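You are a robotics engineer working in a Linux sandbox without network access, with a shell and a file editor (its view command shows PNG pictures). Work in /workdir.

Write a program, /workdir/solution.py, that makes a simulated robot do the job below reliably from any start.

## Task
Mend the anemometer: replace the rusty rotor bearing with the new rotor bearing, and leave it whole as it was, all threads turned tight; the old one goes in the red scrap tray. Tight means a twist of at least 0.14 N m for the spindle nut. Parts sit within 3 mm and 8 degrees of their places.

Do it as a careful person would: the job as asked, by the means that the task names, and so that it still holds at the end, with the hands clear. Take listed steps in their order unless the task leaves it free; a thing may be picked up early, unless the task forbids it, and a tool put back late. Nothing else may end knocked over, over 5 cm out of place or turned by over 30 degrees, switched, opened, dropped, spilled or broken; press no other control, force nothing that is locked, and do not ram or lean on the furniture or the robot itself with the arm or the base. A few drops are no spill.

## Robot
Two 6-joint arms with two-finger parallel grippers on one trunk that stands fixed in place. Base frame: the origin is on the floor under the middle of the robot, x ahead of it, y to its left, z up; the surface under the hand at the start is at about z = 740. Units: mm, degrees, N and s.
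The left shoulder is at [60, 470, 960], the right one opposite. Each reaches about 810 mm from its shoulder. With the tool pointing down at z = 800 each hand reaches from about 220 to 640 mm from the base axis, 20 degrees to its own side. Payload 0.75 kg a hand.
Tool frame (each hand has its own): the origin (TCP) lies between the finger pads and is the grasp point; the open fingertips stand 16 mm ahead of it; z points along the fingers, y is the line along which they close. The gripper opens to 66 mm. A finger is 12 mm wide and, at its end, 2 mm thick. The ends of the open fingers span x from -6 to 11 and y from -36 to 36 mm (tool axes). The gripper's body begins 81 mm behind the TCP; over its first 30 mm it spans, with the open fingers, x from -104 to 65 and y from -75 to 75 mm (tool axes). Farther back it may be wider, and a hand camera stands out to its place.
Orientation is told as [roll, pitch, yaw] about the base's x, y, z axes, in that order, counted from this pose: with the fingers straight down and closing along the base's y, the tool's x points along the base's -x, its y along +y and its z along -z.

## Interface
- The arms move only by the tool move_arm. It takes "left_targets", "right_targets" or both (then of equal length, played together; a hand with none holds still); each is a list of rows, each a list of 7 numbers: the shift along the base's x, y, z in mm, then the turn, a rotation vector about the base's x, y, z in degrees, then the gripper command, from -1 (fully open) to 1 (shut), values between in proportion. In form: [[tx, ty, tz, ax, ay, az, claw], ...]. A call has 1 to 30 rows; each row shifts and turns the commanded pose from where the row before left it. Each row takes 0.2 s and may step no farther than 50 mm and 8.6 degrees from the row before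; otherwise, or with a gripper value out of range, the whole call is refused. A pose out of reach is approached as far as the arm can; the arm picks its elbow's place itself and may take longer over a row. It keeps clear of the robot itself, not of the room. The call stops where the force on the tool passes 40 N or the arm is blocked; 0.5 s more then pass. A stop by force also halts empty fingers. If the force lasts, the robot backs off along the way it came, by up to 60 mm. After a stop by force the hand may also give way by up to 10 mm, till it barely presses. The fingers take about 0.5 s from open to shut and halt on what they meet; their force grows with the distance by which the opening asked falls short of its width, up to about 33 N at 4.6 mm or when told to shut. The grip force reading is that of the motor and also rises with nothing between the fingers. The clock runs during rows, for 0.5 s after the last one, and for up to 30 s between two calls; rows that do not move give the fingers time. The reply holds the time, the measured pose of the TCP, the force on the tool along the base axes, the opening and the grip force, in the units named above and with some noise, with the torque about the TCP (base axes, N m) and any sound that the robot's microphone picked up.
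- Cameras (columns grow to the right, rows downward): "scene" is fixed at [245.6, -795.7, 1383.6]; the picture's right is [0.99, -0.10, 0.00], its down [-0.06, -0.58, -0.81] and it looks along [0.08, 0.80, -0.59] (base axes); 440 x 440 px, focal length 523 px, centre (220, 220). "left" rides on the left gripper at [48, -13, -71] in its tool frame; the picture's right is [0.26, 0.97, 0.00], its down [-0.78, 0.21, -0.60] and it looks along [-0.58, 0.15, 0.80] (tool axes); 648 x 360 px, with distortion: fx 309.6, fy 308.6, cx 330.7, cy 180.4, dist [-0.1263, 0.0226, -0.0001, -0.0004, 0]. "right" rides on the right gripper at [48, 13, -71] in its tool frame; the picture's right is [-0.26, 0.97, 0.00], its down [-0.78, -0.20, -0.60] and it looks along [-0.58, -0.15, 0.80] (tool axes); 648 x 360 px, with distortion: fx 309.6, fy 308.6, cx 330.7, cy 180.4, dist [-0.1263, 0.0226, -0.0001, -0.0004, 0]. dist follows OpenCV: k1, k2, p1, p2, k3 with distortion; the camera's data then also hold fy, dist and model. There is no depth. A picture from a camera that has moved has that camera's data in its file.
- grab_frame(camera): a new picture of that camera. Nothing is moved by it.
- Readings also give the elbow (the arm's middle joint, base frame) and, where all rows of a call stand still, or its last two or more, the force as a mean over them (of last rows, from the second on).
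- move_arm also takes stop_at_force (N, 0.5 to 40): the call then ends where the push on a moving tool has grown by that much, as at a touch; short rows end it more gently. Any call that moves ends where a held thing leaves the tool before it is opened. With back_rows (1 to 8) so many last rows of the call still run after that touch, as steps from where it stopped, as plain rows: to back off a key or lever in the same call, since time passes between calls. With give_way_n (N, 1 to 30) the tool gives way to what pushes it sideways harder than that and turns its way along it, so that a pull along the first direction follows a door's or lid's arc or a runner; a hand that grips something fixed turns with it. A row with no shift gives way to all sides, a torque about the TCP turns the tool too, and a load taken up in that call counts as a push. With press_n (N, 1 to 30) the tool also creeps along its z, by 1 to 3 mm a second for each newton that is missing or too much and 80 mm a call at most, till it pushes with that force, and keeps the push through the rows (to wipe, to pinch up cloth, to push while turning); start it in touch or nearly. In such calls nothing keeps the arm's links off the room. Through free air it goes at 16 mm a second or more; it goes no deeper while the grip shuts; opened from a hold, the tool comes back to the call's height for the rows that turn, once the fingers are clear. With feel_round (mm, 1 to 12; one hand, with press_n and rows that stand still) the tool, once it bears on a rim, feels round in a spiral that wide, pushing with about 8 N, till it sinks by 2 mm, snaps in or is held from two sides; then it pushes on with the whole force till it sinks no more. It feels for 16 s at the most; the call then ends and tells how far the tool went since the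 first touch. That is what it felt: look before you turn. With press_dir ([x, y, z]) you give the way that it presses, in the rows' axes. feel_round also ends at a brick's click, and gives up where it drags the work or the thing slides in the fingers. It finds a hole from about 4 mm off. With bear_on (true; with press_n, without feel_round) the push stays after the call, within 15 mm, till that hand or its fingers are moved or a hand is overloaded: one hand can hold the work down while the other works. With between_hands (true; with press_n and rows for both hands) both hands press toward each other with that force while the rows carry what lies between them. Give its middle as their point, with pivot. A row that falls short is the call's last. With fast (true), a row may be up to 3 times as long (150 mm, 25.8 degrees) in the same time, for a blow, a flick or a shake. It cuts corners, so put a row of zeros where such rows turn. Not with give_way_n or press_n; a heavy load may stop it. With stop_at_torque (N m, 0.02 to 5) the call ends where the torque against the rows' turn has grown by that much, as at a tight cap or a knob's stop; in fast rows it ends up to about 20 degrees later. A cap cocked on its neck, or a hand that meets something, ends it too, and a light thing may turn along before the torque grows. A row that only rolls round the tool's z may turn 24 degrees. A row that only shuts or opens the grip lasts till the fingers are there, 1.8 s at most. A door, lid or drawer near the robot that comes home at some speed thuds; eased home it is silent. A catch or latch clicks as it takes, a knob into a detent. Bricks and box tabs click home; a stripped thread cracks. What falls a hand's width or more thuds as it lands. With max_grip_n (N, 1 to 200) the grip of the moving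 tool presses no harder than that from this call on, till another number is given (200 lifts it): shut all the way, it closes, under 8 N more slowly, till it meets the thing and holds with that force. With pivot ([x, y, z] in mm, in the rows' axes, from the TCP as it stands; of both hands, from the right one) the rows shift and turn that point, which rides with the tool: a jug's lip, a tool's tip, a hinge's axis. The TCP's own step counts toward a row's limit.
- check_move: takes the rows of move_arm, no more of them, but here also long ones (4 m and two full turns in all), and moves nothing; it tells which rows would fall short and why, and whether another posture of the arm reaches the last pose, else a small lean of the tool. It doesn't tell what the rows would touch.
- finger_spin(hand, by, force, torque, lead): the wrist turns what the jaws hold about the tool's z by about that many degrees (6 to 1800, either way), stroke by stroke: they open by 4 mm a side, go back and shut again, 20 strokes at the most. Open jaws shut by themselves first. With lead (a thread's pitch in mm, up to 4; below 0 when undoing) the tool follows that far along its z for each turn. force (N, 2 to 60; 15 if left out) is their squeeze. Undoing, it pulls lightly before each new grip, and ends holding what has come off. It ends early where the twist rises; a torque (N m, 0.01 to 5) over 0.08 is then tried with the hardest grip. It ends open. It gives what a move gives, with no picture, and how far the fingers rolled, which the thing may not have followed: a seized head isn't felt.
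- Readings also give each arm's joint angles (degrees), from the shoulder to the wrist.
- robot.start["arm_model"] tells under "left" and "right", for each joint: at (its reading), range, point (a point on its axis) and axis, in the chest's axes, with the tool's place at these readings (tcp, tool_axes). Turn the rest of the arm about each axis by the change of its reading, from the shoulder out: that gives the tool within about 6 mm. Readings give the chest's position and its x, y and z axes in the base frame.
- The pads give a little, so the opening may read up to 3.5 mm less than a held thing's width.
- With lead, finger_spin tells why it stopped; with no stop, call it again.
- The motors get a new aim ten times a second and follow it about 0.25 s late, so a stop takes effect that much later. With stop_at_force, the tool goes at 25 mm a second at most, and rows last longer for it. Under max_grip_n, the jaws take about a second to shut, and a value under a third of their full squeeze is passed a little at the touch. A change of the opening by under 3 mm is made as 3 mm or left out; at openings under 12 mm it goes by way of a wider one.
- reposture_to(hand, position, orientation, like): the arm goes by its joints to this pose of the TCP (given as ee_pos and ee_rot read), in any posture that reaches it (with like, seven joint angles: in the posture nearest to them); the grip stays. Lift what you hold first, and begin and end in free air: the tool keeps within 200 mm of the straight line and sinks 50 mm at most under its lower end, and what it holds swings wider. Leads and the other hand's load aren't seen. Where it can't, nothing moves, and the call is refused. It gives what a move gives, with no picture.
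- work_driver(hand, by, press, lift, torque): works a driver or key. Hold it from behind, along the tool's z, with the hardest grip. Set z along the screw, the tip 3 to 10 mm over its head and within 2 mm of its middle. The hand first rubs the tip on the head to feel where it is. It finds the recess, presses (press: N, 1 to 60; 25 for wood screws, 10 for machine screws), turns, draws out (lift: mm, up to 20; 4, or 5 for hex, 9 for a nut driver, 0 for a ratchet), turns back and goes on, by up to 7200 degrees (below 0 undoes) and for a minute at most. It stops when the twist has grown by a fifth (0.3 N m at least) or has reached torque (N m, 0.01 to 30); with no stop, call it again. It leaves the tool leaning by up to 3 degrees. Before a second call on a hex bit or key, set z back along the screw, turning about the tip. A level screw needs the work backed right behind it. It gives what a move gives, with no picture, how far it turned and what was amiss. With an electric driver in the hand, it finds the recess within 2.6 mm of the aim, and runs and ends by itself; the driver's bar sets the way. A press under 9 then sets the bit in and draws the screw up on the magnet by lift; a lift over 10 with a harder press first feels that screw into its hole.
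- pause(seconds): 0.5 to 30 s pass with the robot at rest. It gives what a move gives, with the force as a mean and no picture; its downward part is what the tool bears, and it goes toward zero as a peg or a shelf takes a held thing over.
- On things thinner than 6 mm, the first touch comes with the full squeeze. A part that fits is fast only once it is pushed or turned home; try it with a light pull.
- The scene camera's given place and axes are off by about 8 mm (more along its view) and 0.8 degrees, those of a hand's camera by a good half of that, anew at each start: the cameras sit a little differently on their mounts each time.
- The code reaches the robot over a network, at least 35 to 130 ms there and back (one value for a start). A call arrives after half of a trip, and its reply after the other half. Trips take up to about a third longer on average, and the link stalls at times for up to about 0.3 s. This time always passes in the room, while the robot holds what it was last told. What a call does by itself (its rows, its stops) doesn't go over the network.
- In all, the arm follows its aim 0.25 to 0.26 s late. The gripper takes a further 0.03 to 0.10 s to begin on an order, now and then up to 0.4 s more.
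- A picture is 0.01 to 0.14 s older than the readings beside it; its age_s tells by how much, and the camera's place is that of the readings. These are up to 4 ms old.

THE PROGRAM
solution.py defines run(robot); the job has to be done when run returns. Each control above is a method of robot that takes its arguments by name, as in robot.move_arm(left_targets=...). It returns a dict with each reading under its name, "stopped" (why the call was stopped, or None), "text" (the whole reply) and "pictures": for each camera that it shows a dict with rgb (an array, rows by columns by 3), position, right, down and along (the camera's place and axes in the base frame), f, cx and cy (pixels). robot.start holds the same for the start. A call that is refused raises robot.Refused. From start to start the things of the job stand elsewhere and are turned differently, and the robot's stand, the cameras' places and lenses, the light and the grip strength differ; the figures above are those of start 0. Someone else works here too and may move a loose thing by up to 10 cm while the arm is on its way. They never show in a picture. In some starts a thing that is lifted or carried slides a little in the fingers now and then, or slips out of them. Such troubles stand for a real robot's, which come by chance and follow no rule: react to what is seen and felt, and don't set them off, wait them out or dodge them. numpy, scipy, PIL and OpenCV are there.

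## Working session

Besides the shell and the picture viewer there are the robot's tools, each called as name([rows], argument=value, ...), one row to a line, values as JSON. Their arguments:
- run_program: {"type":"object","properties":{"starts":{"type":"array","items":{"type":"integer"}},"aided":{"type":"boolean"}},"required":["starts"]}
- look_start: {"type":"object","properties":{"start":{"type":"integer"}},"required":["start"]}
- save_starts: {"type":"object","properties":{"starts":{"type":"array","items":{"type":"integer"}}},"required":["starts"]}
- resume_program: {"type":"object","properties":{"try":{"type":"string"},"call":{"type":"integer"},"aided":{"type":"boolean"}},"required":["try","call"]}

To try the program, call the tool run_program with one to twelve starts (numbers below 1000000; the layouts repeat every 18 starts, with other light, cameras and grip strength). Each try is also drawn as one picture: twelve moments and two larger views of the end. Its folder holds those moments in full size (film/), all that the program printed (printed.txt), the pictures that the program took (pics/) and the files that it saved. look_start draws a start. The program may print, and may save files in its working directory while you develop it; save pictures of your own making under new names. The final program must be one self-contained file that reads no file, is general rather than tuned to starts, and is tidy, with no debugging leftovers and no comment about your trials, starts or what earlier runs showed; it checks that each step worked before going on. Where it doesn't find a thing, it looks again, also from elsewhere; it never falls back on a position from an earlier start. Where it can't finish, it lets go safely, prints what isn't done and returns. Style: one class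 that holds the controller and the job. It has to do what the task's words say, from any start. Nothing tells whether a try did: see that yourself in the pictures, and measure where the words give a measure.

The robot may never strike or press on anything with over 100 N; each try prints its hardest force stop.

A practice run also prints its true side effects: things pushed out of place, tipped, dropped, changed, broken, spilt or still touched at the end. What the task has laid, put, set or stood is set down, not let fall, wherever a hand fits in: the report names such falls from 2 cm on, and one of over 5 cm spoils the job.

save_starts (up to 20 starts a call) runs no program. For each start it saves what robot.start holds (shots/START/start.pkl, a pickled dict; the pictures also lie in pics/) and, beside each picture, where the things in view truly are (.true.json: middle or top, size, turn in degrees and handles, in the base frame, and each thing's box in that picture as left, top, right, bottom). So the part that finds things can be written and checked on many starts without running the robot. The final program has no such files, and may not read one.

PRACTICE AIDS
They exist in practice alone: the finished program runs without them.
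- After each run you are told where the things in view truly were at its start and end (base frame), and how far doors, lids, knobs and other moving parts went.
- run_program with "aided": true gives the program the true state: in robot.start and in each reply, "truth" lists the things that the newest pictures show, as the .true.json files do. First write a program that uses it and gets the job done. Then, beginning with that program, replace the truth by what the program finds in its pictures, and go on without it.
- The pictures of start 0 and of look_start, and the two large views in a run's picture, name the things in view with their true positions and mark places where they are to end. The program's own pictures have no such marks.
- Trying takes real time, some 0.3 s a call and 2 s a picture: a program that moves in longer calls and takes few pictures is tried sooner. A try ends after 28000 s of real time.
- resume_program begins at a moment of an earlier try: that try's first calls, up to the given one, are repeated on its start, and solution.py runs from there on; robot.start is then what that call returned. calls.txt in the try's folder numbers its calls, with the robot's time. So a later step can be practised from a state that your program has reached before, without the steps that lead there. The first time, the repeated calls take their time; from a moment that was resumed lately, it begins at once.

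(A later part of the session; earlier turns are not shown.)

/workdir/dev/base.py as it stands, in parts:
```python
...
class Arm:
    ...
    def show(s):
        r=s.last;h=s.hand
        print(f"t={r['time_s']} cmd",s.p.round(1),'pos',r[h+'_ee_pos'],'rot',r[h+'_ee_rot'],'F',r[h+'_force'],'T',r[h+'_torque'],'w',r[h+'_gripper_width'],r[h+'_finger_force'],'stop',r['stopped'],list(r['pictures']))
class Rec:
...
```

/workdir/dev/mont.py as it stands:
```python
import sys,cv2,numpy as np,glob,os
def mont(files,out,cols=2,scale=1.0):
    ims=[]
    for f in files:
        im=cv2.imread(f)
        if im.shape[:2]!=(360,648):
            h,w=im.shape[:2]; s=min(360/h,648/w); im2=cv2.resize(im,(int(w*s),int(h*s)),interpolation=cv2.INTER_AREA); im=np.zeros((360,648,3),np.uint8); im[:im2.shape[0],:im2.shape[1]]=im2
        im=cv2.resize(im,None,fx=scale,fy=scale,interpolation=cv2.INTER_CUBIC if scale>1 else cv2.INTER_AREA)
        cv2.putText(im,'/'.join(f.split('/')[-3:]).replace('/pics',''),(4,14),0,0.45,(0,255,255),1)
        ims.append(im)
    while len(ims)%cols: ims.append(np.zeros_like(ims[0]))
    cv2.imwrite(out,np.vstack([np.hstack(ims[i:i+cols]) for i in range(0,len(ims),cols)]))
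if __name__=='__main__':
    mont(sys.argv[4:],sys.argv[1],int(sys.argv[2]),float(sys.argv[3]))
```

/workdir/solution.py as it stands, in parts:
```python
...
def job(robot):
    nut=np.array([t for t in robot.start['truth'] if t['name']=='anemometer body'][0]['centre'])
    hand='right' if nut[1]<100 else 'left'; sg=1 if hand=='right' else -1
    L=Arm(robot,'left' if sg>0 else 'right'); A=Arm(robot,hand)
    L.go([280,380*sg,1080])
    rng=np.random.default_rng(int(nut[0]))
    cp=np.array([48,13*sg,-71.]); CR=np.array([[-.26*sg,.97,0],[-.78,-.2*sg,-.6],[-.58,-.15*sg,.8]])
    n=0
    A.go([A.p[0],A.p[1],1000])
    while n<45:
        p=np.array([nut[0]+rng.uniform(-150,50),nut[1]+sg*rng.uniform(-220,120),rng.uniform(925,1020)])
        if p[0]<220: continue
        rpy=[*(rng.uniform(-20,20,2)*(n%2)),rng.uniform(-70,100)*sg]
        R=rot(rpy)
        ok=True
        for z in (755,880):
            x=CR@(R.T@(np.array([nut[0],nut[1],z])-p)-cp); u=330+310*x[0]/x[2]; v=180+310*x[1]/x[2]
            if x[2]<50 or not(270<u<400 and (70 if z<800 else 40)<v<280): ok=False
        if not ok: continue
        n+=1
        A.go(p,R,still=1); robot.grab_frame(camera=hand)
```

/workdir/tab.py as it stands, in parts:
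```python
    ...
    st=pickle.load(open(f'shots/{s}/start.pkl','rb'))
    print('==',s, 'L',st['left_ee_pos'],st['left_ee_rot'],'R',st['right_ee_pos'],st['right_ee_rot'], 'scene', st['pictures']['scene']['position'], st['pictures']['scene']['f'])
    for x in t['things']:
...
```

```bash
cd /workdir; python3 dev/mont.py pics/m.png 3 0.75 $(ls runs/003_start0/pics/*_right.png | sed -n '2,7p') $(ls runs/003_start3/pics/*_right.png | sed -n '2,7p'); which gcc g++ cc; python3 -c "import numba" ; python3 -c "import matplotlib; print(matplotlib.__version__)"
```

```text
which: no gcc in (/usr/local/sbin:/usr/local/bin:/usr/sbin:/usr/bin:/sbin:/bin)
which: no g++ in (/usr/local/sbin:/usr/local/bin:/usr/sbin:/usr/bin:/sbin:/bin)
which: no cc in (/usr/local/sbin:/usr/local/bin:/usr/sbin:/usr/bin:/sbin:/bin)
Traceback (most recent call last):
  File "<string>", line 1, in <module>
    import numba
ModuleNotFoundError: No module named 'numba'
Traceback (most recent call last):
  File "<string>", line 1, in <module>
    import matplotlib; print(matplotlib.__version__)
    ^^^^^^^^^^^^^^^^^
ModuleNotFoundError: No module named 'matplotlib'
```

View /workdir/pics/m.png

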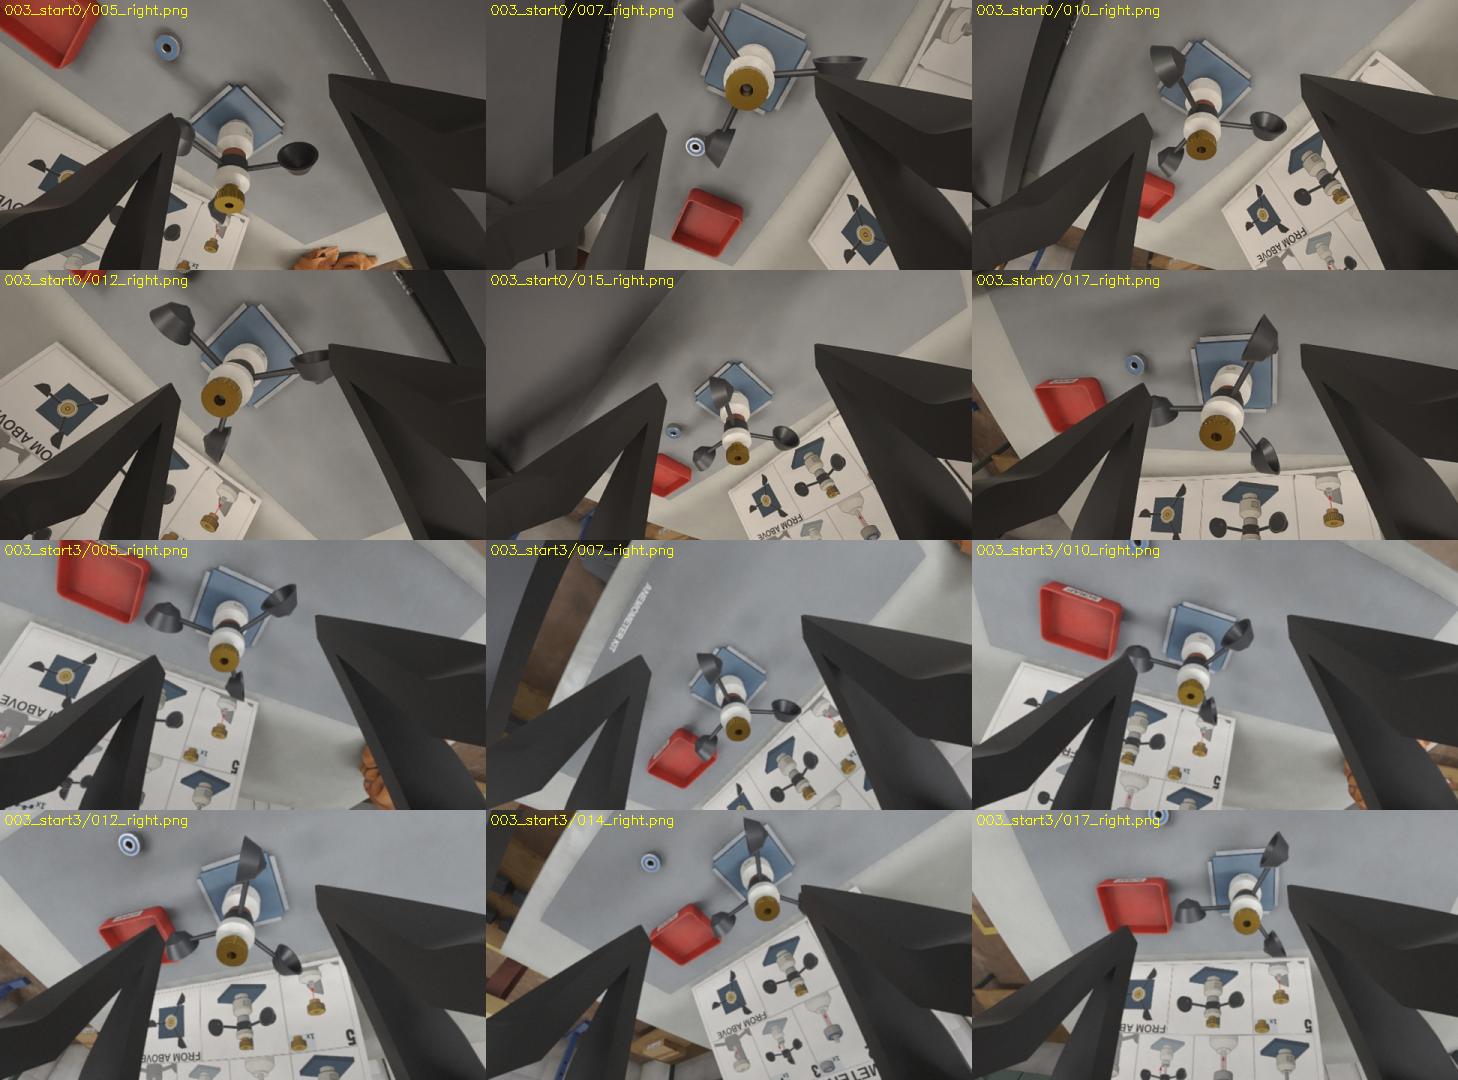

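```bash
cd /workdir; cat > dev/geo.py <<'E'
import numpy as np, cv2, pickle
from scipy.spatial.transform import Rotation as Rot
R0=np.diag([-1.,1.,-1.])
def rot(rpy): return Rot.from_euler('xyz',rpy,degrees=True).as_matrix()@R0
def T_(R=None,p=None):
    T=np.eye(4)
    if R is not None: T[:3,:3]=R
    if p is not None: T[:3,3]=p
    return T
def inv(T): return T_(T[:3,:3].T,-T[:3,:3].T@T[:3,3])
def app(T,P): return np.asarray(P)@T[:3,:3].T+T[:3,3]
def rz(a): return Rot.from_euler('z',a,degrees=True).as_matrix()
def exp6(x): return T_(Rot.from_rotvec(x[3:]).as_matrix(),x[:3])
def orth(M):
    u,_,v=np.linalg.svd(M); return u@v
class View:
    def __init__(s,pic):
        rgb=pic['rgb']
        if rgb.ndim<3: rgb=cv2.imdecode(rgb,1)[...,::-1]
        s.rgb=np.ascontiguousarray(rgb); s.img=s.rgb.astype(np.float32)
        s.f=np.array([pic['f'],pic.get('fy',pic['f'])]); s.c=np.array([pic['cx'],pic['cy']]); s.dist=np.array(pic.get('dist',[0]*5),float)
        s.T=T_(orth(np.array([pic['right'],pic['down'],pic['along']],float).T),pic['position'])
    def px(s,X):
        X=np.asarray(X,float); x=X[...,:2]/np.maximum(X[...,2:],1e-3); r2=np.minimum((x**2).sum(-1,keepdims=True),2.5)
        k1,k2,p1,p2,k3=s.dist; a,b=x[...,:1],x[...,1:]
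        xd=x*(1+k1*r2+k2*r2**2+k3*r2**3)+np.concatenate([2*p1*a*b+p2*(r2+2*a*a),p1*(r2+2*b*b)+2*p2*a*b],-1)
        return xd*s.f+s.c
    def ray(s,uv):
        uv=np.asarray(uv,float); x=(uv-s.c)/s.f
        for _ in range(12):
            X=np.concatenate([x,np.ones_like(x[...,:1])],-1); x=x+(uv-s.px(X))/s.f
        return np.concatenate([x,np.ones_like(x[...,:1])],-1)
    def sample(s,uv,img=None):
        img=s.img if img is None else img
        sh=uv.shape[:-1]; m=uv.reshape(sh[0],-1,2).astype(np.float32)
        return cv2.remap(img,m[...,0],m[...,1],cv2.INTER_LINEAR,borderMode=cv2.BORDER_REPLICATE).reshape(*sh,-1)
def load(path,hand='right'):
    log=pickle.load(open(path,'rb')); out=[]; last=None
    for n,kw,r in log:
        if hand+'_ee_pos' in r: last=r
        if n=='grab_frame' and kw['camera']==hand: out.append((View(r['pictures'][hand]),last,r))
    return log,out
class Cone:
    def __init__(s,a,b,ra,rb,mat,ends=(1,1),side=True):
        s.a=np.array(a,float); s.b=np.array(b,float); s.ra=ra; s.rb=rb; s.mat=mat; s.ends=ends; s.side=side
        s.L=np.linalg.norm(s.b-s.a); s.w=(s.b-s.a)/s.L
        s.u=np.cross(s.w,[1,0,0] if abs(s.w[0])<.8 else [0,1,0]); s.u/=np.linalg.norm(s.u); s.v=np.cross(s.w,s.u)
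    def hit(s,o,d):
        o=o-s.a; oz=o@s.w; dz=d@s.w; op=o-oz*s.w; dp=d-dz[:,None]*s.w; k=(s.rb-s.ra)/s.L; r0=s.ra+k*oz
        A=(dp**2).sum(1)-(k*dz)**2; B=dp@op-r0*k*dz; C=op@op-r0**2
        best=np.full(len(d),np.inf)
        with np.errstate(all='ignore'):
            q=np.sqrt(B*B-A*C)
            for t in((-B-q)/A,(-B+q)/A):
                z=oz+t*dz; best=np.where((z>=0)&(z<=s.L)&(t>0)&(t<best),t,best)
            for z,r in((0,s.ra),(s.L,s.rb)):
                t=(z-oz)/dz; best=np.where((((op+t[:,None]*dp)**2).sum(1)<=r*r)&(t>0)&(t<best),t,best)
        return best
    def edges(s,o,step):
        P=[];D=[]
        for c,r,use in((s.a,s.ra,s.ends[0]),(s.b,s.rb,s.ends[1])):
            if use:
                t=np.linspace(0,2*np.pi,max(12,int(6.3*r/step)),endpoint=False)[:,None]
                P.append(c+r*(np.cos(t)*s.u+np.sin(t)*s.v)); D.append(-np.sin(t)*s.u+np.cos(t)*s.v)
        q=o-s.a; k=(s.rb-s.ra)/s.L; x=(s.ra+k*(q@s.w))/np.hypot(q@s.u,q@s.v)
        if s.side and abs(x)<1:
            for sg in(-1,1):
                t=np.arctan2(q@s.v,q@s.u)+sg*np.arccos(x); e=np.cos(t)*s.u+np.sin(t)*s.v
                a=s.a+s.ra*e; b=s.b+s.rb*e; n=max(2,int(np.linalg.norm(b-a)/step))
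                P.append(a+(b-a)*((np.arange(n)+.5)/n)[:,None]); D.append(np.tile((b-a)/np.linalg.norm(b-a),(n,1)))
        return (np.vstack(P),np.vstack(D)) if P else (np.zeros((0,3)),np.zeros((0,3)))
class Box:
    def __init__(s,lo,hi,mat): s.lo=np.array(lo,float); s.hi=np.array(hi,float); s.mat=mat
    def hit(s,o,d):
        with np.errstate(all='ignore'):
            a=(s.lo-o)/d; b=(s.hi-o)/d
        t0=np.minimum(a,b).max(1); t1=np.maximum(a,b).min(1)
        return np.where((t0<t1)&(t0>0),t0,np.inf)
    def edges(s,o,step):
        P=[];D=[]
        for ax in(0,1):
            L=s.hi[ax]-s.lo[ax]; n=max(2,int(L/step))
            for side in(s.lo,s.hi):
                p=np.zeros((n,3)); p[:,2]=s.hi[2]; p[:,1-ax]=side[1-ax]; p[:,ax]=s.lo[ax]+L*(np.arange(n)+.5)/n
                P.append(p); D.append(np.tile(np.eye(3)[ax],(n,1)))
        return np.vstack(P),np.vstack(D)
def cast(solids,o,d):
    t=np.array([x.hit(o,d) for x in solids]); i=t.argmin(0); tt=t.min(0)
    return tt,np.where(np.isfinite(tt),i,-1)
def visible_edges(solids,o,step):
    E=[x.edges(o,step) for x in solids]
    P=np.vstack([e[0] for e in E]); D=np.vstack([e[1] for e in E]); own=np.concatenate([np.full(len(e[0]),i) for i,e in enumerate(E)])
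    L=np.linalg.norm(P-o,axis=1); d=(P-o)/L[:,None]
    n=np.cross(d,D); nn=np.linalg.norm(n,axis=1); n/=np.maximum(nn,1e-6)[:,None]
    ta,ia=cast(solids,o,d+n*0.0005); tb,ib=cast(solids,o,d-n*0.0005)
    ok=(np.maximum(ta,tb)>L-0.6)&(np.minimum(ta,tb)>L-3)&(nn>.2)
    return P[ok],D[ok],own[ok],ia[ok],ib[ok],n[ok]
DIM=dict(ph=45,pz=8,r_in=46,r_out=50,r_z=7,r_l=40,nr=17,nz=26,dr=21,dz=52,cr=10,br=13,hr=15,wr=18,wz=104,wr2=10,kr=7,kz=120,ur=13,bore=4,
  ar=3,aa=0,cx=70,cR=21,c0=0,c1=14,cr1=15,c2=21,cr2=3)
def model(d,rotor_yaw):
    Z=lambda z:[0,0,z]
    S=[Box([-d['ph'],-d['ph'],0],[d['ph'],d['ph'],d['pz']],'blue')]
    for sg in(1,-1):
        a,b=sorted((sg*d['r_in'],sg*d['r_out']))
        S+=[Box([a,-d['r_l'],0],[b,d['r_l'],d['r_z']],'rail'),Box([-d['r_l'],a,0],[d['r_l'],b,d['r_z']],'rail')]
    S+=[Cone(Z(d['pz']),Z(d['nz']),d['nr'],d['nr'],'white'),Cone(Z(d['nz']),Z(d['dz']),d['dr'],d['dr'],'white'),Cone(Z(d['dz']),Z(62),d['dr'],d['cr'],'white',(0,1)),
        Cone(Z(62),Z(76),d['br'],d['br'],'rust'),Cone(Z(76),Z(96),d['hr'],d['hr'],'black'),
        Cone(Z(96),Z(d['wz']),d['wr'],d['wr'],'white'),Cone(Z(d['wz']),Z(110),d['wr'],d['wr2'],'white',(0,1)),
        Cone(Z(110),Z(d['kz']),d['kr'],d['kr'],'brass'),Cone(Z(d['kz']),Z(130),d['ur'],d['ur'],'brass'),Cone(Z(129),Z(130.01),d['bore'],d['bore'],'hole',(0,1),False)]
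    for k in range(3):
        R=rz(rotor_yaw+120*k); c=lambda x,y:R@[x,y,86]
        S+=[Cone(c(10,d['aa']),c(d['cx']-d['cR']+2,d['aa']),d['ar'],d['ar'],'black',(0,0)),
            Cone(c(d['cx'],d['c0']),c(d['cx'],d['c1']),d['cR'],d['cr1'],'black'),Cone(c(d['cx'],d['c1']),c(d['cx'],d['c2']),d['cr1'],d['cr2'],'black',(0,1))]
    return S
def draw(v,T,S,box=None,k=3,gamma=.8):
    P,D,own,ia,ib,n=visible_edges(S,T[:3,3],1.5)
    uv=v.px(app(inv(T),P)); im=cv2.resize((255*(v.rgb[...,::-1]/255.)**gamma).astype(np.uint8),None,fx=k,fy=k,interpolation=cv2.INTER_CUBIC)
    for u in uv: cv2.circle(im,tuple(np.round(((u+.5)*k-.5)*8).astype(int)),7,(0,255,0),-1,cv2.LINE_AA,3)
    if box: im=im[box[1]*k:box[3]*k,box[0]*k:box[2]*k]
    return im
E
cat > dev/t1.py <<'E'
from geo import *
log,V=load('../runs/003_start0/log.pkl')
d=dict(DIM); d.update(c0=-4,c1=10,c2=17)
S=model(d,-90)
A=T_(None,[350,-60,750])
ims=[draw(V[i][0],inv(A)@V[i][0].T,S,(170,0,500,300),2) for i in(1,2,3,5)]
cv2.imwrite('../pics/m.png',np.vstack([np.hstack(ims[:2]),np.hstack(ims[2:])]))
E
cd dev; python3 t1.py
```

```text
(no output)
```

View /workdir/pics/m.png

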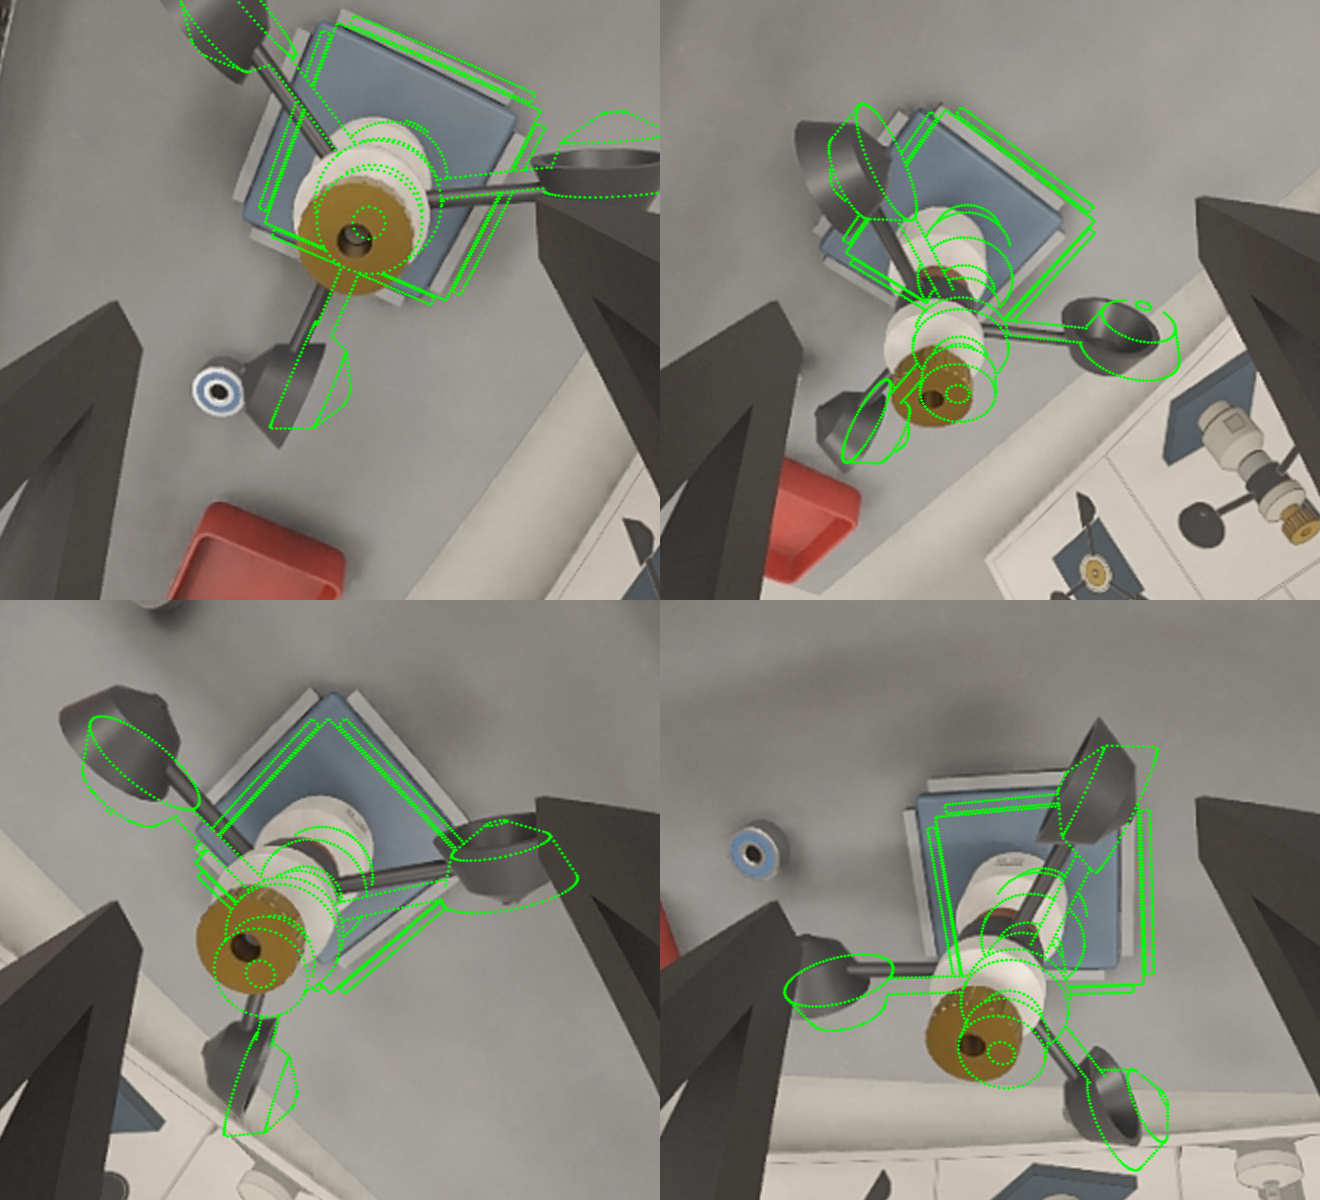

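```bash
cd /workdir/dev; sed -i 's/int(6.3\*r\/step)/int(6.3*r\/step+.371)/; s/int(np.linalg.norm(b-a)\/step)/int(np.linalg.norm(b-a)\/step+.371)/; s/int(L\/step)/int(L\/step+.371)/; s/return P\[ok\],D\[ok\],own\[ok\],ia\[ok\],ib\[ok\],n\[ok\]/visible_edges.ok=ok; return P[ok],D[ok],own[ok],ia[ok],ib[ok],n[ok]/' geo.py
cat >> geo.py <<'E'
COL=dict(blue=(80,100,120),rail=(150,150,150),white=(185,183,175),rust=(100,55,35),black=(55,55,55),brass=(130,95,30),hole=(50,40,25),bg=(120,120,120))
def finger_mask(V):
    st=np.array([v.img.mean(2) for v in V]); m=(np.percentile(st,90,axis=0)<75).astype(np.uint8)
    return cv2.dilate(m,np.ones((9,9),np.uint8))>0
def prep(v,T,S,mask,step=1.5):
    P,D,own,ia,ib,n3=visible_edges(S,T[:3,3],step); idx=np.flatnonzero(visible_edges.ok)
    Ti=inv(T); X=app(Ti,P); uv=v.px(X); t=v.px(app(Ti,P+.1*D))-uv; t/=np.linalg.norm(t,axis=1)[:,None]+1e-9
    n=np.stack([-t[:,1],t[:,0]],1); n*=np.sign(((v.px(app(Ti,P+.1*n3))-uv)*n).sum(1))[:,None]
    mats=[s.mat for s in S]+['bg']; C=np.array([COL[m] for m in mats],float); dc=C[ia]-C[ib]
    h,w=v.rgb.shape[:2]
    ok=(uv[:,0]>4)&(uv[:,0]<w-5)&(uv[:,1]>4)&(uv[:,1]<h-5)&(np.linalg.norm(dc,axis=1)>5)&(X[:,2]>10)
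    ok[ok]=~mask[uv[ok,1].astype(int),uv[ok,0].astype(int)]
    return dict(P=P[ok],uv=uv[ok],n=n[ok],t=t[ok],dc=dc[ok],own=own[ok],idx=idx[ok],ia=ia[ok],ib=ib[ok])
def feat(c): 
    return np.stack([c.mean(-1),1.5*(c[...,0]-c[...,2])],-1)
def search(v,e,L):
    s=np.arange(-L-1,L+1.01,.5)
    pr=sum(v.sample(e['uv'][:,None]+s[None,:,None]*e['n'][:,None]+k*e['t'][:,None]) for k in(-1,0,1))/3
    pr=feat(pr); g=(pr[:,2:]-pr[:,:-2]); s=s[1:-1]
    d=feat(e['dc']); d/=np.linalg.norm(d,axis=1)[:,None]
    r=(g*d[:,None]).sum(-1)
    pk=(r[:,1:-1]>=r[:,:-2])&(r[:,1:-1]>r[:,2:])&(r[:,1:-1]>4)
    sc=np.where(pk,np.sqrt(np.abs(r[:,1:-1]))*np.exp(-.5*(s[1:-1]/L)**2),0); j=sc.argmax(1)+1; i=np.arange(len(j))
    a,b,c=r[i,j-1],r[i,j],r[i,j+1]
    off=s[j]+.25*(a-c)/np.minimum(a-2*b+c,-1e-6)
    return off,sc.max(1)>0,b
def jac(v,T,e):
    X=app(inv(T),e['P']); J=[]
    for k in range(6):
        x=np.zeros(6); x[k]=1e-3 if k<3 else 1e-5
        J.append(((v.px(app(inv(exp6(x)),X))-e['uv'])*e['n']).sum(1)/x[k])
    return np.array(J).T
def coarse(v,T,S,mask,R=36):
    e=prep(v,T,S,mask,3); f=feat(cv2.GaussianBlur(v.img,(0,0),1.5)); gx=cv2.Sobel(f,-1,1,0)/8; gy=cv2.Sobel(f,-1,0,1)/8
    d=feat(e['dc']); d/=np.linalg.norm(d,axis=1)[:,None]
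    gx=np.pad(gx,((R,R),(R,R),(0,0))); gy=np.pad(gy,((R,R),(R,R),(0,0))); sc=0
    for (u,w),n,dd in zip(np.round(e['uv']).astype(int),e['n'],d):
        sl=(slice(w,w+2*R+1),slice(u,u+2*R+1)); sc=sc+np.clip((gx[sl]*n[0]+gy[sl]*n[1])@dd,-6,6)
    j=np.unravel_index(sc.argmax(),sc.shape); c=e['uv'].mean(0); a=v.ray(c); b=v.ray(c+[j[1]-R,j[0]-R]); a/=np.linalg.norm(a); b/=np.linalg.norm(b)
    return T@exp6(np.r_[0,0,0,np.cross(b,a)])
def refine(v,T,S,mask,Ls=(8,6,4,3,2,2)):
    for L in Ls:
        e=prep(v,T,S,mask); off,ok,st=search(v,e,L); J=jac(v,T,e); x=np.zeros(6)
        for it in range(6):
            r=off-J@x; w=ok/(1+(r/(L/4))**2)
            x=np.linalg.solve(J.T@(J*w[:,None])+np.diag([.02]*3+[2000]*3),J.T@(w*off))
        T=T@exp6(x)
    return T,np.median(np.abs(r[ok])),(ok&(abs(r)<.7)).mean()
E
cat > t2.py <<'E'
from geo import *
d=dict(DIM); d.update(c0=4,c1=-10,c2=-17,ar=2.5,cx=70,cR=20)
data=[]
for run,ax in(('003_start0',350),('003_start3',450)):
    log,V=load(f'../runs/{run}/log.pkl'); mask=finger_mask([x[0] for x in V]); A=T_(None,[ax,-60,750]); S=model(d,-90)
    for v,rd,_ in V:
        T=coarse(v,inv(A)@v.T,S,mask); T,m,fr=refine(v,T,S,mask); data.append([v,T,mask,rd,A,fr])
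print(np.round([x[5] for x in data],2))
keys=[k for k in d if k not in('ph','aa')]
for it in range(10):
    S=model(d,-90); Sp=[model({**d,k:d[k]+1e-3},-90) for k in keys]
    H=np.eye(len(keys))*3; g=np.zeros(len(keys)); L=4 if it<4 else 2
    for x in data[::2] if it<7 else data:
        v,T,mask=x[:3]; T,m,fr=refine(v,T,S,mask,(4,2) if it<5 else (2,)); x[1]=T; x[5]=fr
        e=prep(v,T,S,mask); off,ok,st=search(v,e,L); J=jac(v,T,e); w=ok/(1+(off/(L/3))**2); Jd=[]
        try:
            for s in Sp:
                P=np.vstack([q.edges(T[:3,3],1.5)[0] for q in s])[e['idx']]
                Jd.append(((v.px(app(inv(T),P))-e['uv'])*e['n']).sum(1)/1e-3)
        except IndexError: continue
        Jd=np.array(Jd).T
        if abs(Jd).max()>20: continue
        A_=J.T@(J*w[:,None]); Bm=J.T@(Jd*w[:,None]); K=np.linalg.solve(A_,Bm)
        H+=Jd.T@(Jd*w[:,None])-Bm.T@K; g+=Jd.T@(w*off)-K.T@(J.T@(w*off))
    dx=np.linalg.solve(H,g)*1.3
    for k,q in zip(keys,dx): d[k]+=q
    print(it,np.mean([x[5] for x in data[::2]]).round(3))
print({k:round(float(x),2) for k,x in d.items()})
pickle.dump((d,[(x[1],x[3],x[4],x[5],x[0].T) for x in data]),open('fit1.pkl','wb'))
S=model(d,-90)
ims=[draw(data[i][0],data[i][1],S,(200,0,460,260),3) for i in(1,0,3,5)]
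cv2.imwrite('../pics/m.png',np.vstack([np.hstack(ims[:2]),np.hstack(ims[2:])]))
E
time python3 t2.py
```

```text
[0.43 0.52 0.41 0.34 0.51 0.42 0.31 0.5  0.32 0.42 0.42 0.42 0.47 0.37
 0.4  0.46 0.4  0.39 0.39 0.41 0.35 0.34 0.46 0.42 0.41 0.43 0.4  0.66
 0.53 0.4  0.46 0.42 0.46 0.35 0.43 0.32 0.37 0.39 0.41 0.39 0.39 0.43
 0.38 0.42 0.51 0.39 0.44 0.42 0.43 0.57 0.41 0.43 0.43 0.46 0.35 0.48
 0.46 0.5  0.46 0.41 0.42 0.43 0.4  0.4  0.47 0.46 0.53 0.52 0.44 0.62
 0.48 0.43 0.41 0.44 0.5  0.53 0.5  0.53 0.47 0.46 0.37 0.38 0.42 0.42
 0.56 0.64 0.62 0.7  0.52 0.46]
0 0.436
1 0.906
2 0.97
3 0.969
4 0.969
5 0.969
6 0.969
7 0.969
8 0.969
9 0.969
{'ph': 45.0, 'pz': 8.89, 'r_in': 45.3, 'r_out': 50.96, 'r_z': 8.35, 'r_l': 37.59, 'nr': 14.66, 'nz': 24.31, 'dr': 21.71, 'dz': 50.3, 'cr': 10.0, 'br': 13.21, 'hr': 16.46, 'wr': 18.86, 'wz': 104.66, 'wr2': 10.0, 'kr': 7.94, 'kz': 119.29, 'ur': 13.74, 'bore': 3.97, 'ar': 2.82, 'aa': 0.0, 'cx': 70.08, 'cR': 20.42, 'c0': 8.86, 'c1': -6.72, 'cr1': 13.1, 'c2': -13.69, 'cr2': 2.35}
real	1m11.771s
user	1m10.480s
sys	0m0.630s
```

View /workdir/pics/m.png

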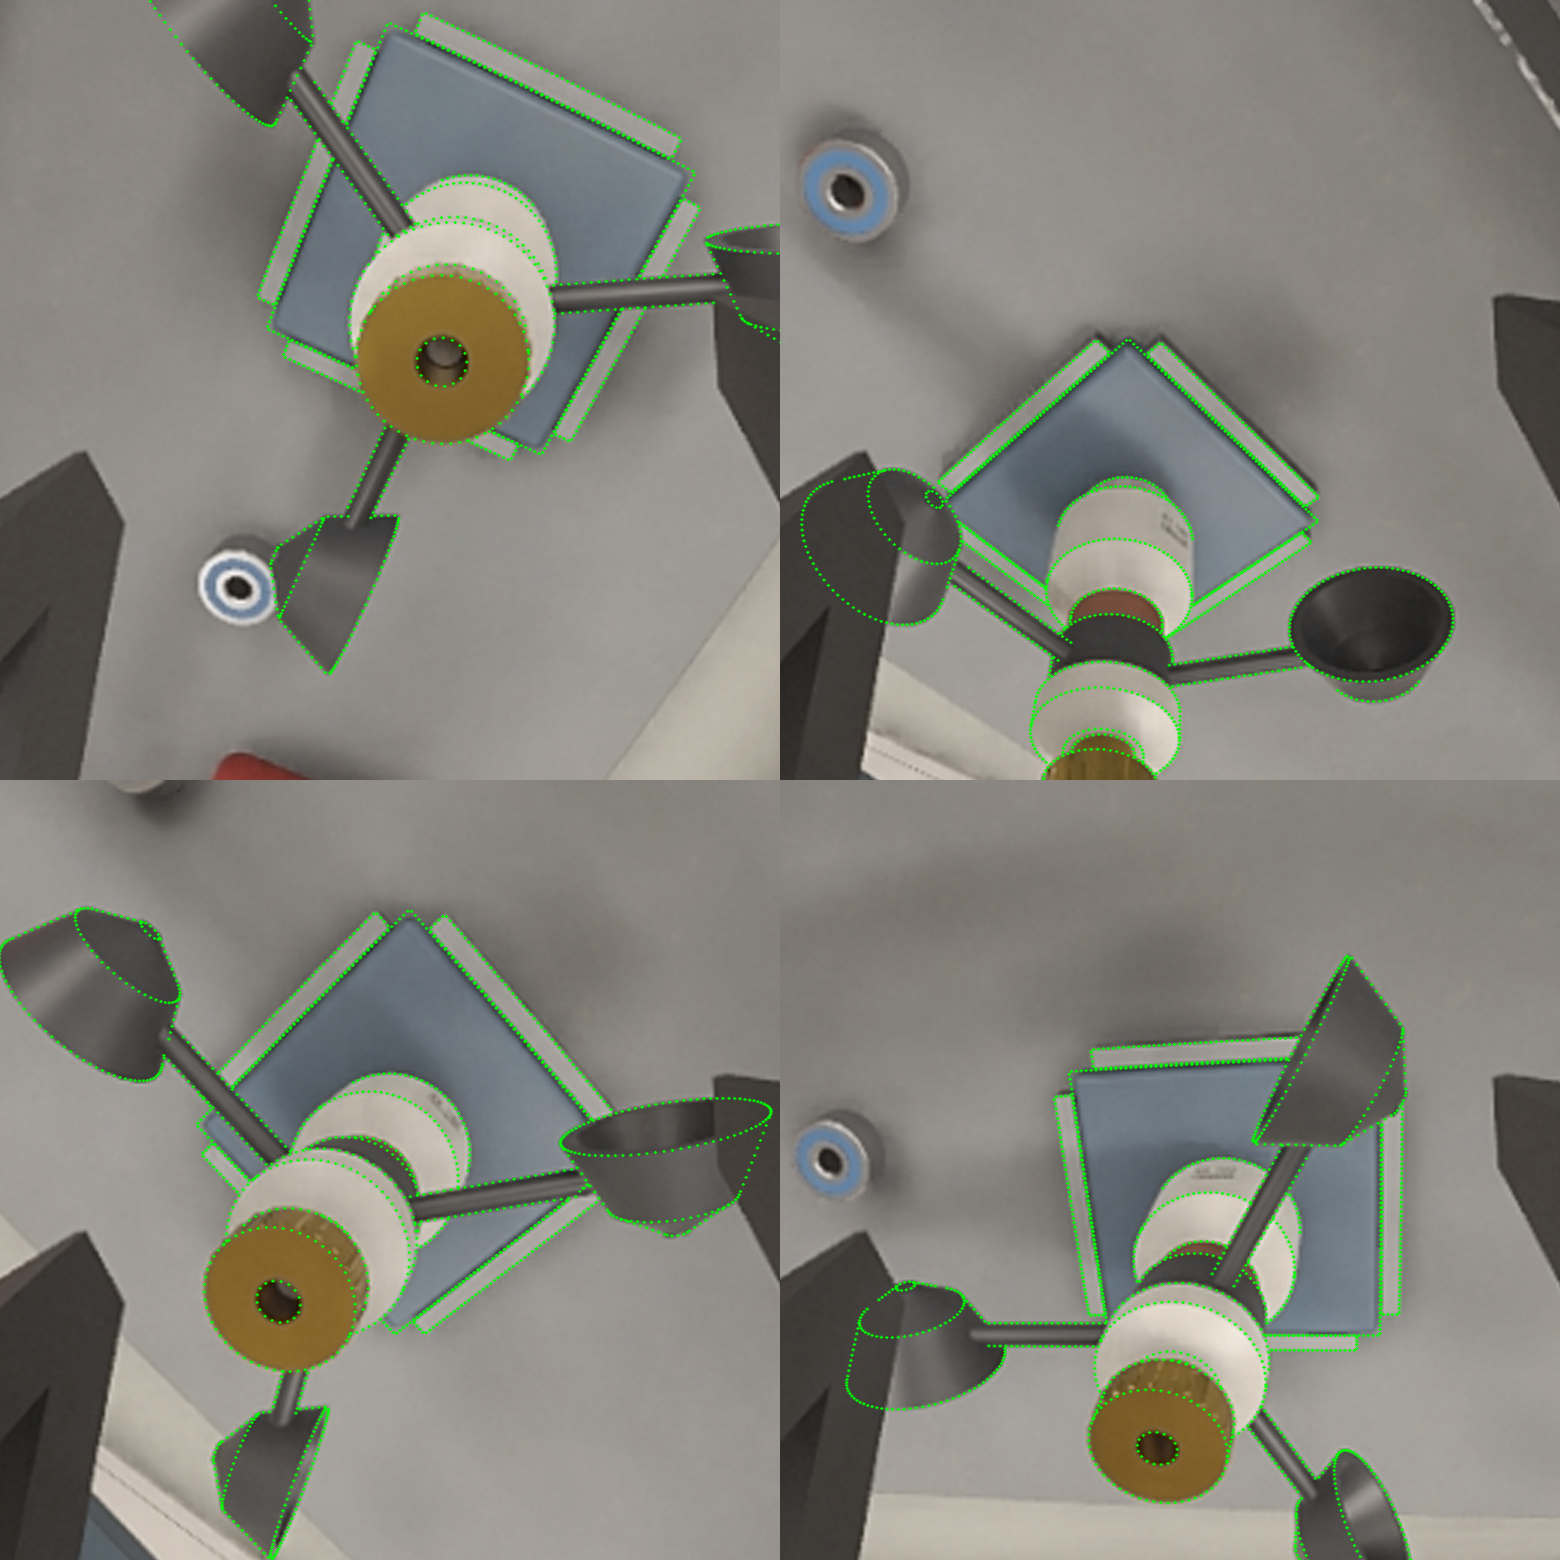

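```bash
cd /workdir/dev; cat >> geo.py <<'E'
JI=[0,1,3,4,5,6]
class Kin:
    def __init__(s,start,hand):
        m=start['arm_model'][hand]; C=T_(orth(np.array(start['chest axes'],float).T),start['chest position'])
        C=T_(None,[0,0,960.])
        s.q0=np.radians(np.array(m['at'])[JI]); s.pt=app(C,np.array(m['point'])[JI]); s.ax=np.array(m['axis'])[JI]@C[:3,:3].T; s.ax/=np.linalg.norm(s.ax,axis=1)[:,None]
        s.T0=C@T_(orth(np.array(m['tool_axes']).T),m['tcp'])
    def fk(s,q,full=False):
        T=np.eye(4); P=[];A=[]
        for p,a,dq in zip(s.pt,s.ax,q-s.q0):
            P.append(app(T,p)); A.append(T[:3,:3]@a)
            R=Rot.from_rotvec(a*dq).as_matrix(); T=T@T_(R,p-R@p)
        T=T@s.T0
        return (T,np.array(P),np.array(A)) if full else T
    def jac(s,q):
        T,P,A=s.fk(q,True); return T,np.vstack([np.cross(A,T[:3,3]-P).T,A.T])
    def ik(s,T,q):
        for _ in range(8):
            T1,J=s.jac(q); q=q+np.linalg.solve(J,dif(T,T1))
        return q
def dif(A,B): return np.r_[A[:3,3]-B[:3,3],Rot.from_matrix(A[:3,:3]@B[:3,:3].T).as_rotvec()]
def mount(hand):
    sg=1 if hand=='right' else -1
    return T_(orth(np.array([[-.2588*sg,.9659,0],[-.776,-.2*sg,-.5968],[-.577,-.1525*sg,.8024]]).T),[48,13*sg,-71.])
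def jq(r,hand='right'): return np.radians(np.array(r[hand+'_joint angles'])[JI])
def ee(r,hand='right'): return T_(rot(r[hand+'_ee_rot']),r[hand+'_ee_pos'])
U=np.array([1,1,1,57.3,57.3,57.3])
E
cat > t3.py <<'E'
from geo import *
np.set_printoptions(precision=2,suppress=True,linewidth=170)
d,F=pickle.load(open('fit1.pkl','rb'))
for run,FF in(('003_start0',F[:45]),('003_start3',F[45:])):
    log=pickle.load(open(f'../runs/{run}/log.pkl','rb')); K=Kin(log[0][2],'right')
    print('chest',log[0][2]['chest position'],log[0][2]['chest axes'])
    e=np.array([dif(K.fk(jq(r)),ee(r))*U for T,r,A,fr,Tr in FF]); print('fk-read',e.mean(0),e.std(0))
    e=np.array([dif(inv(ee(r))@Tr,mount('right'))*U for T,r,A,fr,Tr in FF]); print('mount read',e.mean(0),e.std(0))
    X=mount('right')
    for T,r,A,fr,Tr in FF[:14]:
        Tt=A@T@inv(X); Te=Tr@inv(X); q=K.ik(Te,jq(r)); qt=K.ik(Tt,q)
        print(np.degrees(q).round(),dif(Tt,Te)*U,np.degrees(qt-q),round(fr,2))
E
python3 t3.py
```

```text
chest [-0.1, -0.1, 960.2] [[1.0, 0.0004, 0.0], [-0.0004, 1.0, 0.0], [0.0, 0.0, 1.0]]
fk-read [-0.03 -0.06  0.04 -0.01 -0.    0.  ] [0.28 0.23 0.31 0.06 0.05 0.05]
mount read [ 0.15 -0.88 -0.13 -0.05  0.04 -0.09] [0.6  0.4  0.23 0.06 0.05 0.06]
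[ 60.   6. 105.   1.  69.   1.] [ 2.9   6.99 -3.69  0.56 -2.84  3.53] [ 1.31  0.41  0.23 -2.37 -2.54 -1.31] 0.96
[ 48.  32.  66.  16.  85. 101.] [-2.49  4.77 -6.93 -0.67 -3.26  2.55] [ 1.71 -0.17  1.11 -2.88 -2.38 -1.06] 0.94
[ 63.  43.  41.  -0.  97. 102.] [-1.28  4.73 -4.03 -0.05 -2.98  2.19] [ 1.33 -0.51  1.76 -2.7  -2.55 -1.05] 0.98
[ 61.  37.  57.  -5. 101.   3.] [ 1.12  5.12 -4.17  0.64 -2.38  2.84] [ 1.09 -0.35  1.24 -2.16 -2.74 -1.34] 0.96
[ 73.  43.  37.  -1. 100. 104.] [-0.73  4.84 -3.5   0.49 -2.96  2.06] [ 1.21 -0.4   1.47 -2.71 -2.42 -1.2 ] 0.98
[ 61.  37.  57.   5. 100.  55.] [ 0.11  4.19 -5.69  0.53 -2.84  2.65] [ 1.25 -0.43  1.48 -2.53 -2.8  -1.44] 0.98
[ 61.  36.  55.  -1.  91. 128.] [-1.09  5.35 -4.2  -0.34 -2.78  2.52] [ 1.4   0.11  0.66 -2.63 -1.83 -1.  ] 0.97
[ 33. -11. 113.  13.  74. -33.] [ 2.34  4.51 -6.41 -0.93 -3.12  2.72] [ 1.97  0.09  0.96 -2.36 -3.   -0.88] 0.96
[51. 24. 81.  1. 77. -8.] [ 0.92  5.99 -4.35 -0.03 -2.93  3.13] [ 1.36  0.03  0.82 -2.4  -2.64 -1.16] 0.95
[ 76.  23.  85. -20.  78.  47.] [ 1.59  8.09 -0.14  0.71 -2.38  3.79] [ 1.02  0.08  0.37 -2.62 -2.27 -1.25] 0.94
[ 59.   6.  98.   1.  77. -10.] [ 3.07  6.74 -4.37  0.47 -2.79  3.14] [ 1.25  0.39  0.36 -2.26 -2.56 -1.31] 0.97
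[ 45.  23.  73.   9.  96. -17.] [ 0.57  4.82 -7.58  0.08 -2.9   2.5 ] [ 1.4  -0.29  1.47 -2.23 -3.11 -1.28] 0.91
[62. 10. 98.  0. 73. 31.] [ 2.42  6.53 -3.99  0.47 -3.01  3.31] [ 1.36  0.33  0.37 -2.61 -2.5  -1.11] 0.98
[59. 16. 84.  1. 84. 43.] [ 2.3   5.62 -4.72  0.21 -2.97  3.03] [ 1.31  0.19  0.59 -2.58 -2.46 -1.22] 0.98
chest [0.3, 0.1, 960.0] [[1.0, 0.0004, 0.0], [-0.0004, 1.0, 0.0], [0.0, 0.0, 1.0]]
fk-read [-0.03 -0.06 -0.03 -0.01  0.01 -0.  ] [0.26 0.24 0.24 0.05 0.05 0.06]
mount read [ 0.57 -0.15 -0.1  -0.09  0.01 -0.01] [0.33 0.58 0.21 0.04 0.04 0.04]
[51. 31. 57.  1. 93. 14.] [ 0.56  7.56 -8.36 -0.09 -1.77  1.59] [ 1.05  0.64  0.53 -1.45 -2.19 -0.58] 0.98
[57. 45. 29. 11. 97. 97.] [ 5.07  5.82 -8.92 -0.25 -2.56  0.87] [ 0.65  1.08 -0.4  -2.26 -1.71 -1.13] 0.95
[56. 26. 65.  1. 90. 24.] [ 1.87  7.92 -8.47  0.04 -1.85  1.69] [ 0.97  0.96  0.06 -1.52 -2.08 -0.67] 0.97
[ 55.  55.  18.  -1. 112.  60.] [ 2.88  6.34 -8.22  0.04 -2.04  1.12] [ 0.73  0.33  0.95 -1.77 -2.5  -0.82] 0.96
[58. 33. 47. -4. 99. 84.] [ 6.17  5.76 -7.61 -0.26 -2.32  1.35] [ 0.56  0.88  0.12 -2.07 -2.11 -0.95] 0.97
[ 51.  37.  40.   2. 108.  43.] [ 2.49  7.42 -9.77 -0.07 -1.88  1.26] [ 0.91  0.53  0.88 -1.61 -2.54 -0.72] 0.97
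[ 37.   1. 101.   5.  82. -92.] [-2.21  2.16 -7.57 -1.1  -1.01  1.98] [ 1.4   0.24  1.11 -1.53 -1.46 -0.33] 0.96
[50. 20. 67.  9. 89. 34.] [ 2.34  8.28 -8.99 -0.07 -2.17  1.46] [ 1.11  0.86  0.3  -1.68 -2.39 -0.74] 0.96
[67. 20. 72. -2. 83. 57.] [ 4.18  8.2  -7.53  0.28 -2.33  1.79] [ 0.72  1.11 -0.12 -1.97 -2.2  -0.84] 0.98
[46. 26. 70. 16. 80. 54.] [ 3.43  7.64 -8.87 -0.29 -2.36  1.56] [ 1.02  1.19 -0.47 -1.8  -1.97 -0.87] 0.97
[ 64.  36.  40.  -4. 101.  70.] [ 4.25  6.81 -7.61  0.13 -2.38  1.25] [ 0.67  0.58  0.64 -2.04 -2.45 -0.88] 0.98
[ 50.  -1. 107.   4.  65. -43.] [-1.58  6.34 -7.95 -0.45 -1.59  2.2 ] [ 1.52  0.8   0.65 -1.49 -2.1  -0.35] 0.97
[ 42.  12.  78.   6.  91. -55.] [-2.49  5.21 -8.73 -0.75 -1.27  1.59] [ 1.42  0.17  1.35 -1.41 -1.92 -0.33] 0.98
[ 53.  -3. 110.  16.  56.  -7.] [-0.53  9.51 -6.92 -0.15 -2.23  2.02] [ 1.71  1.27 -0.09 -1.63 -2.37 -0.46] 0.98
```

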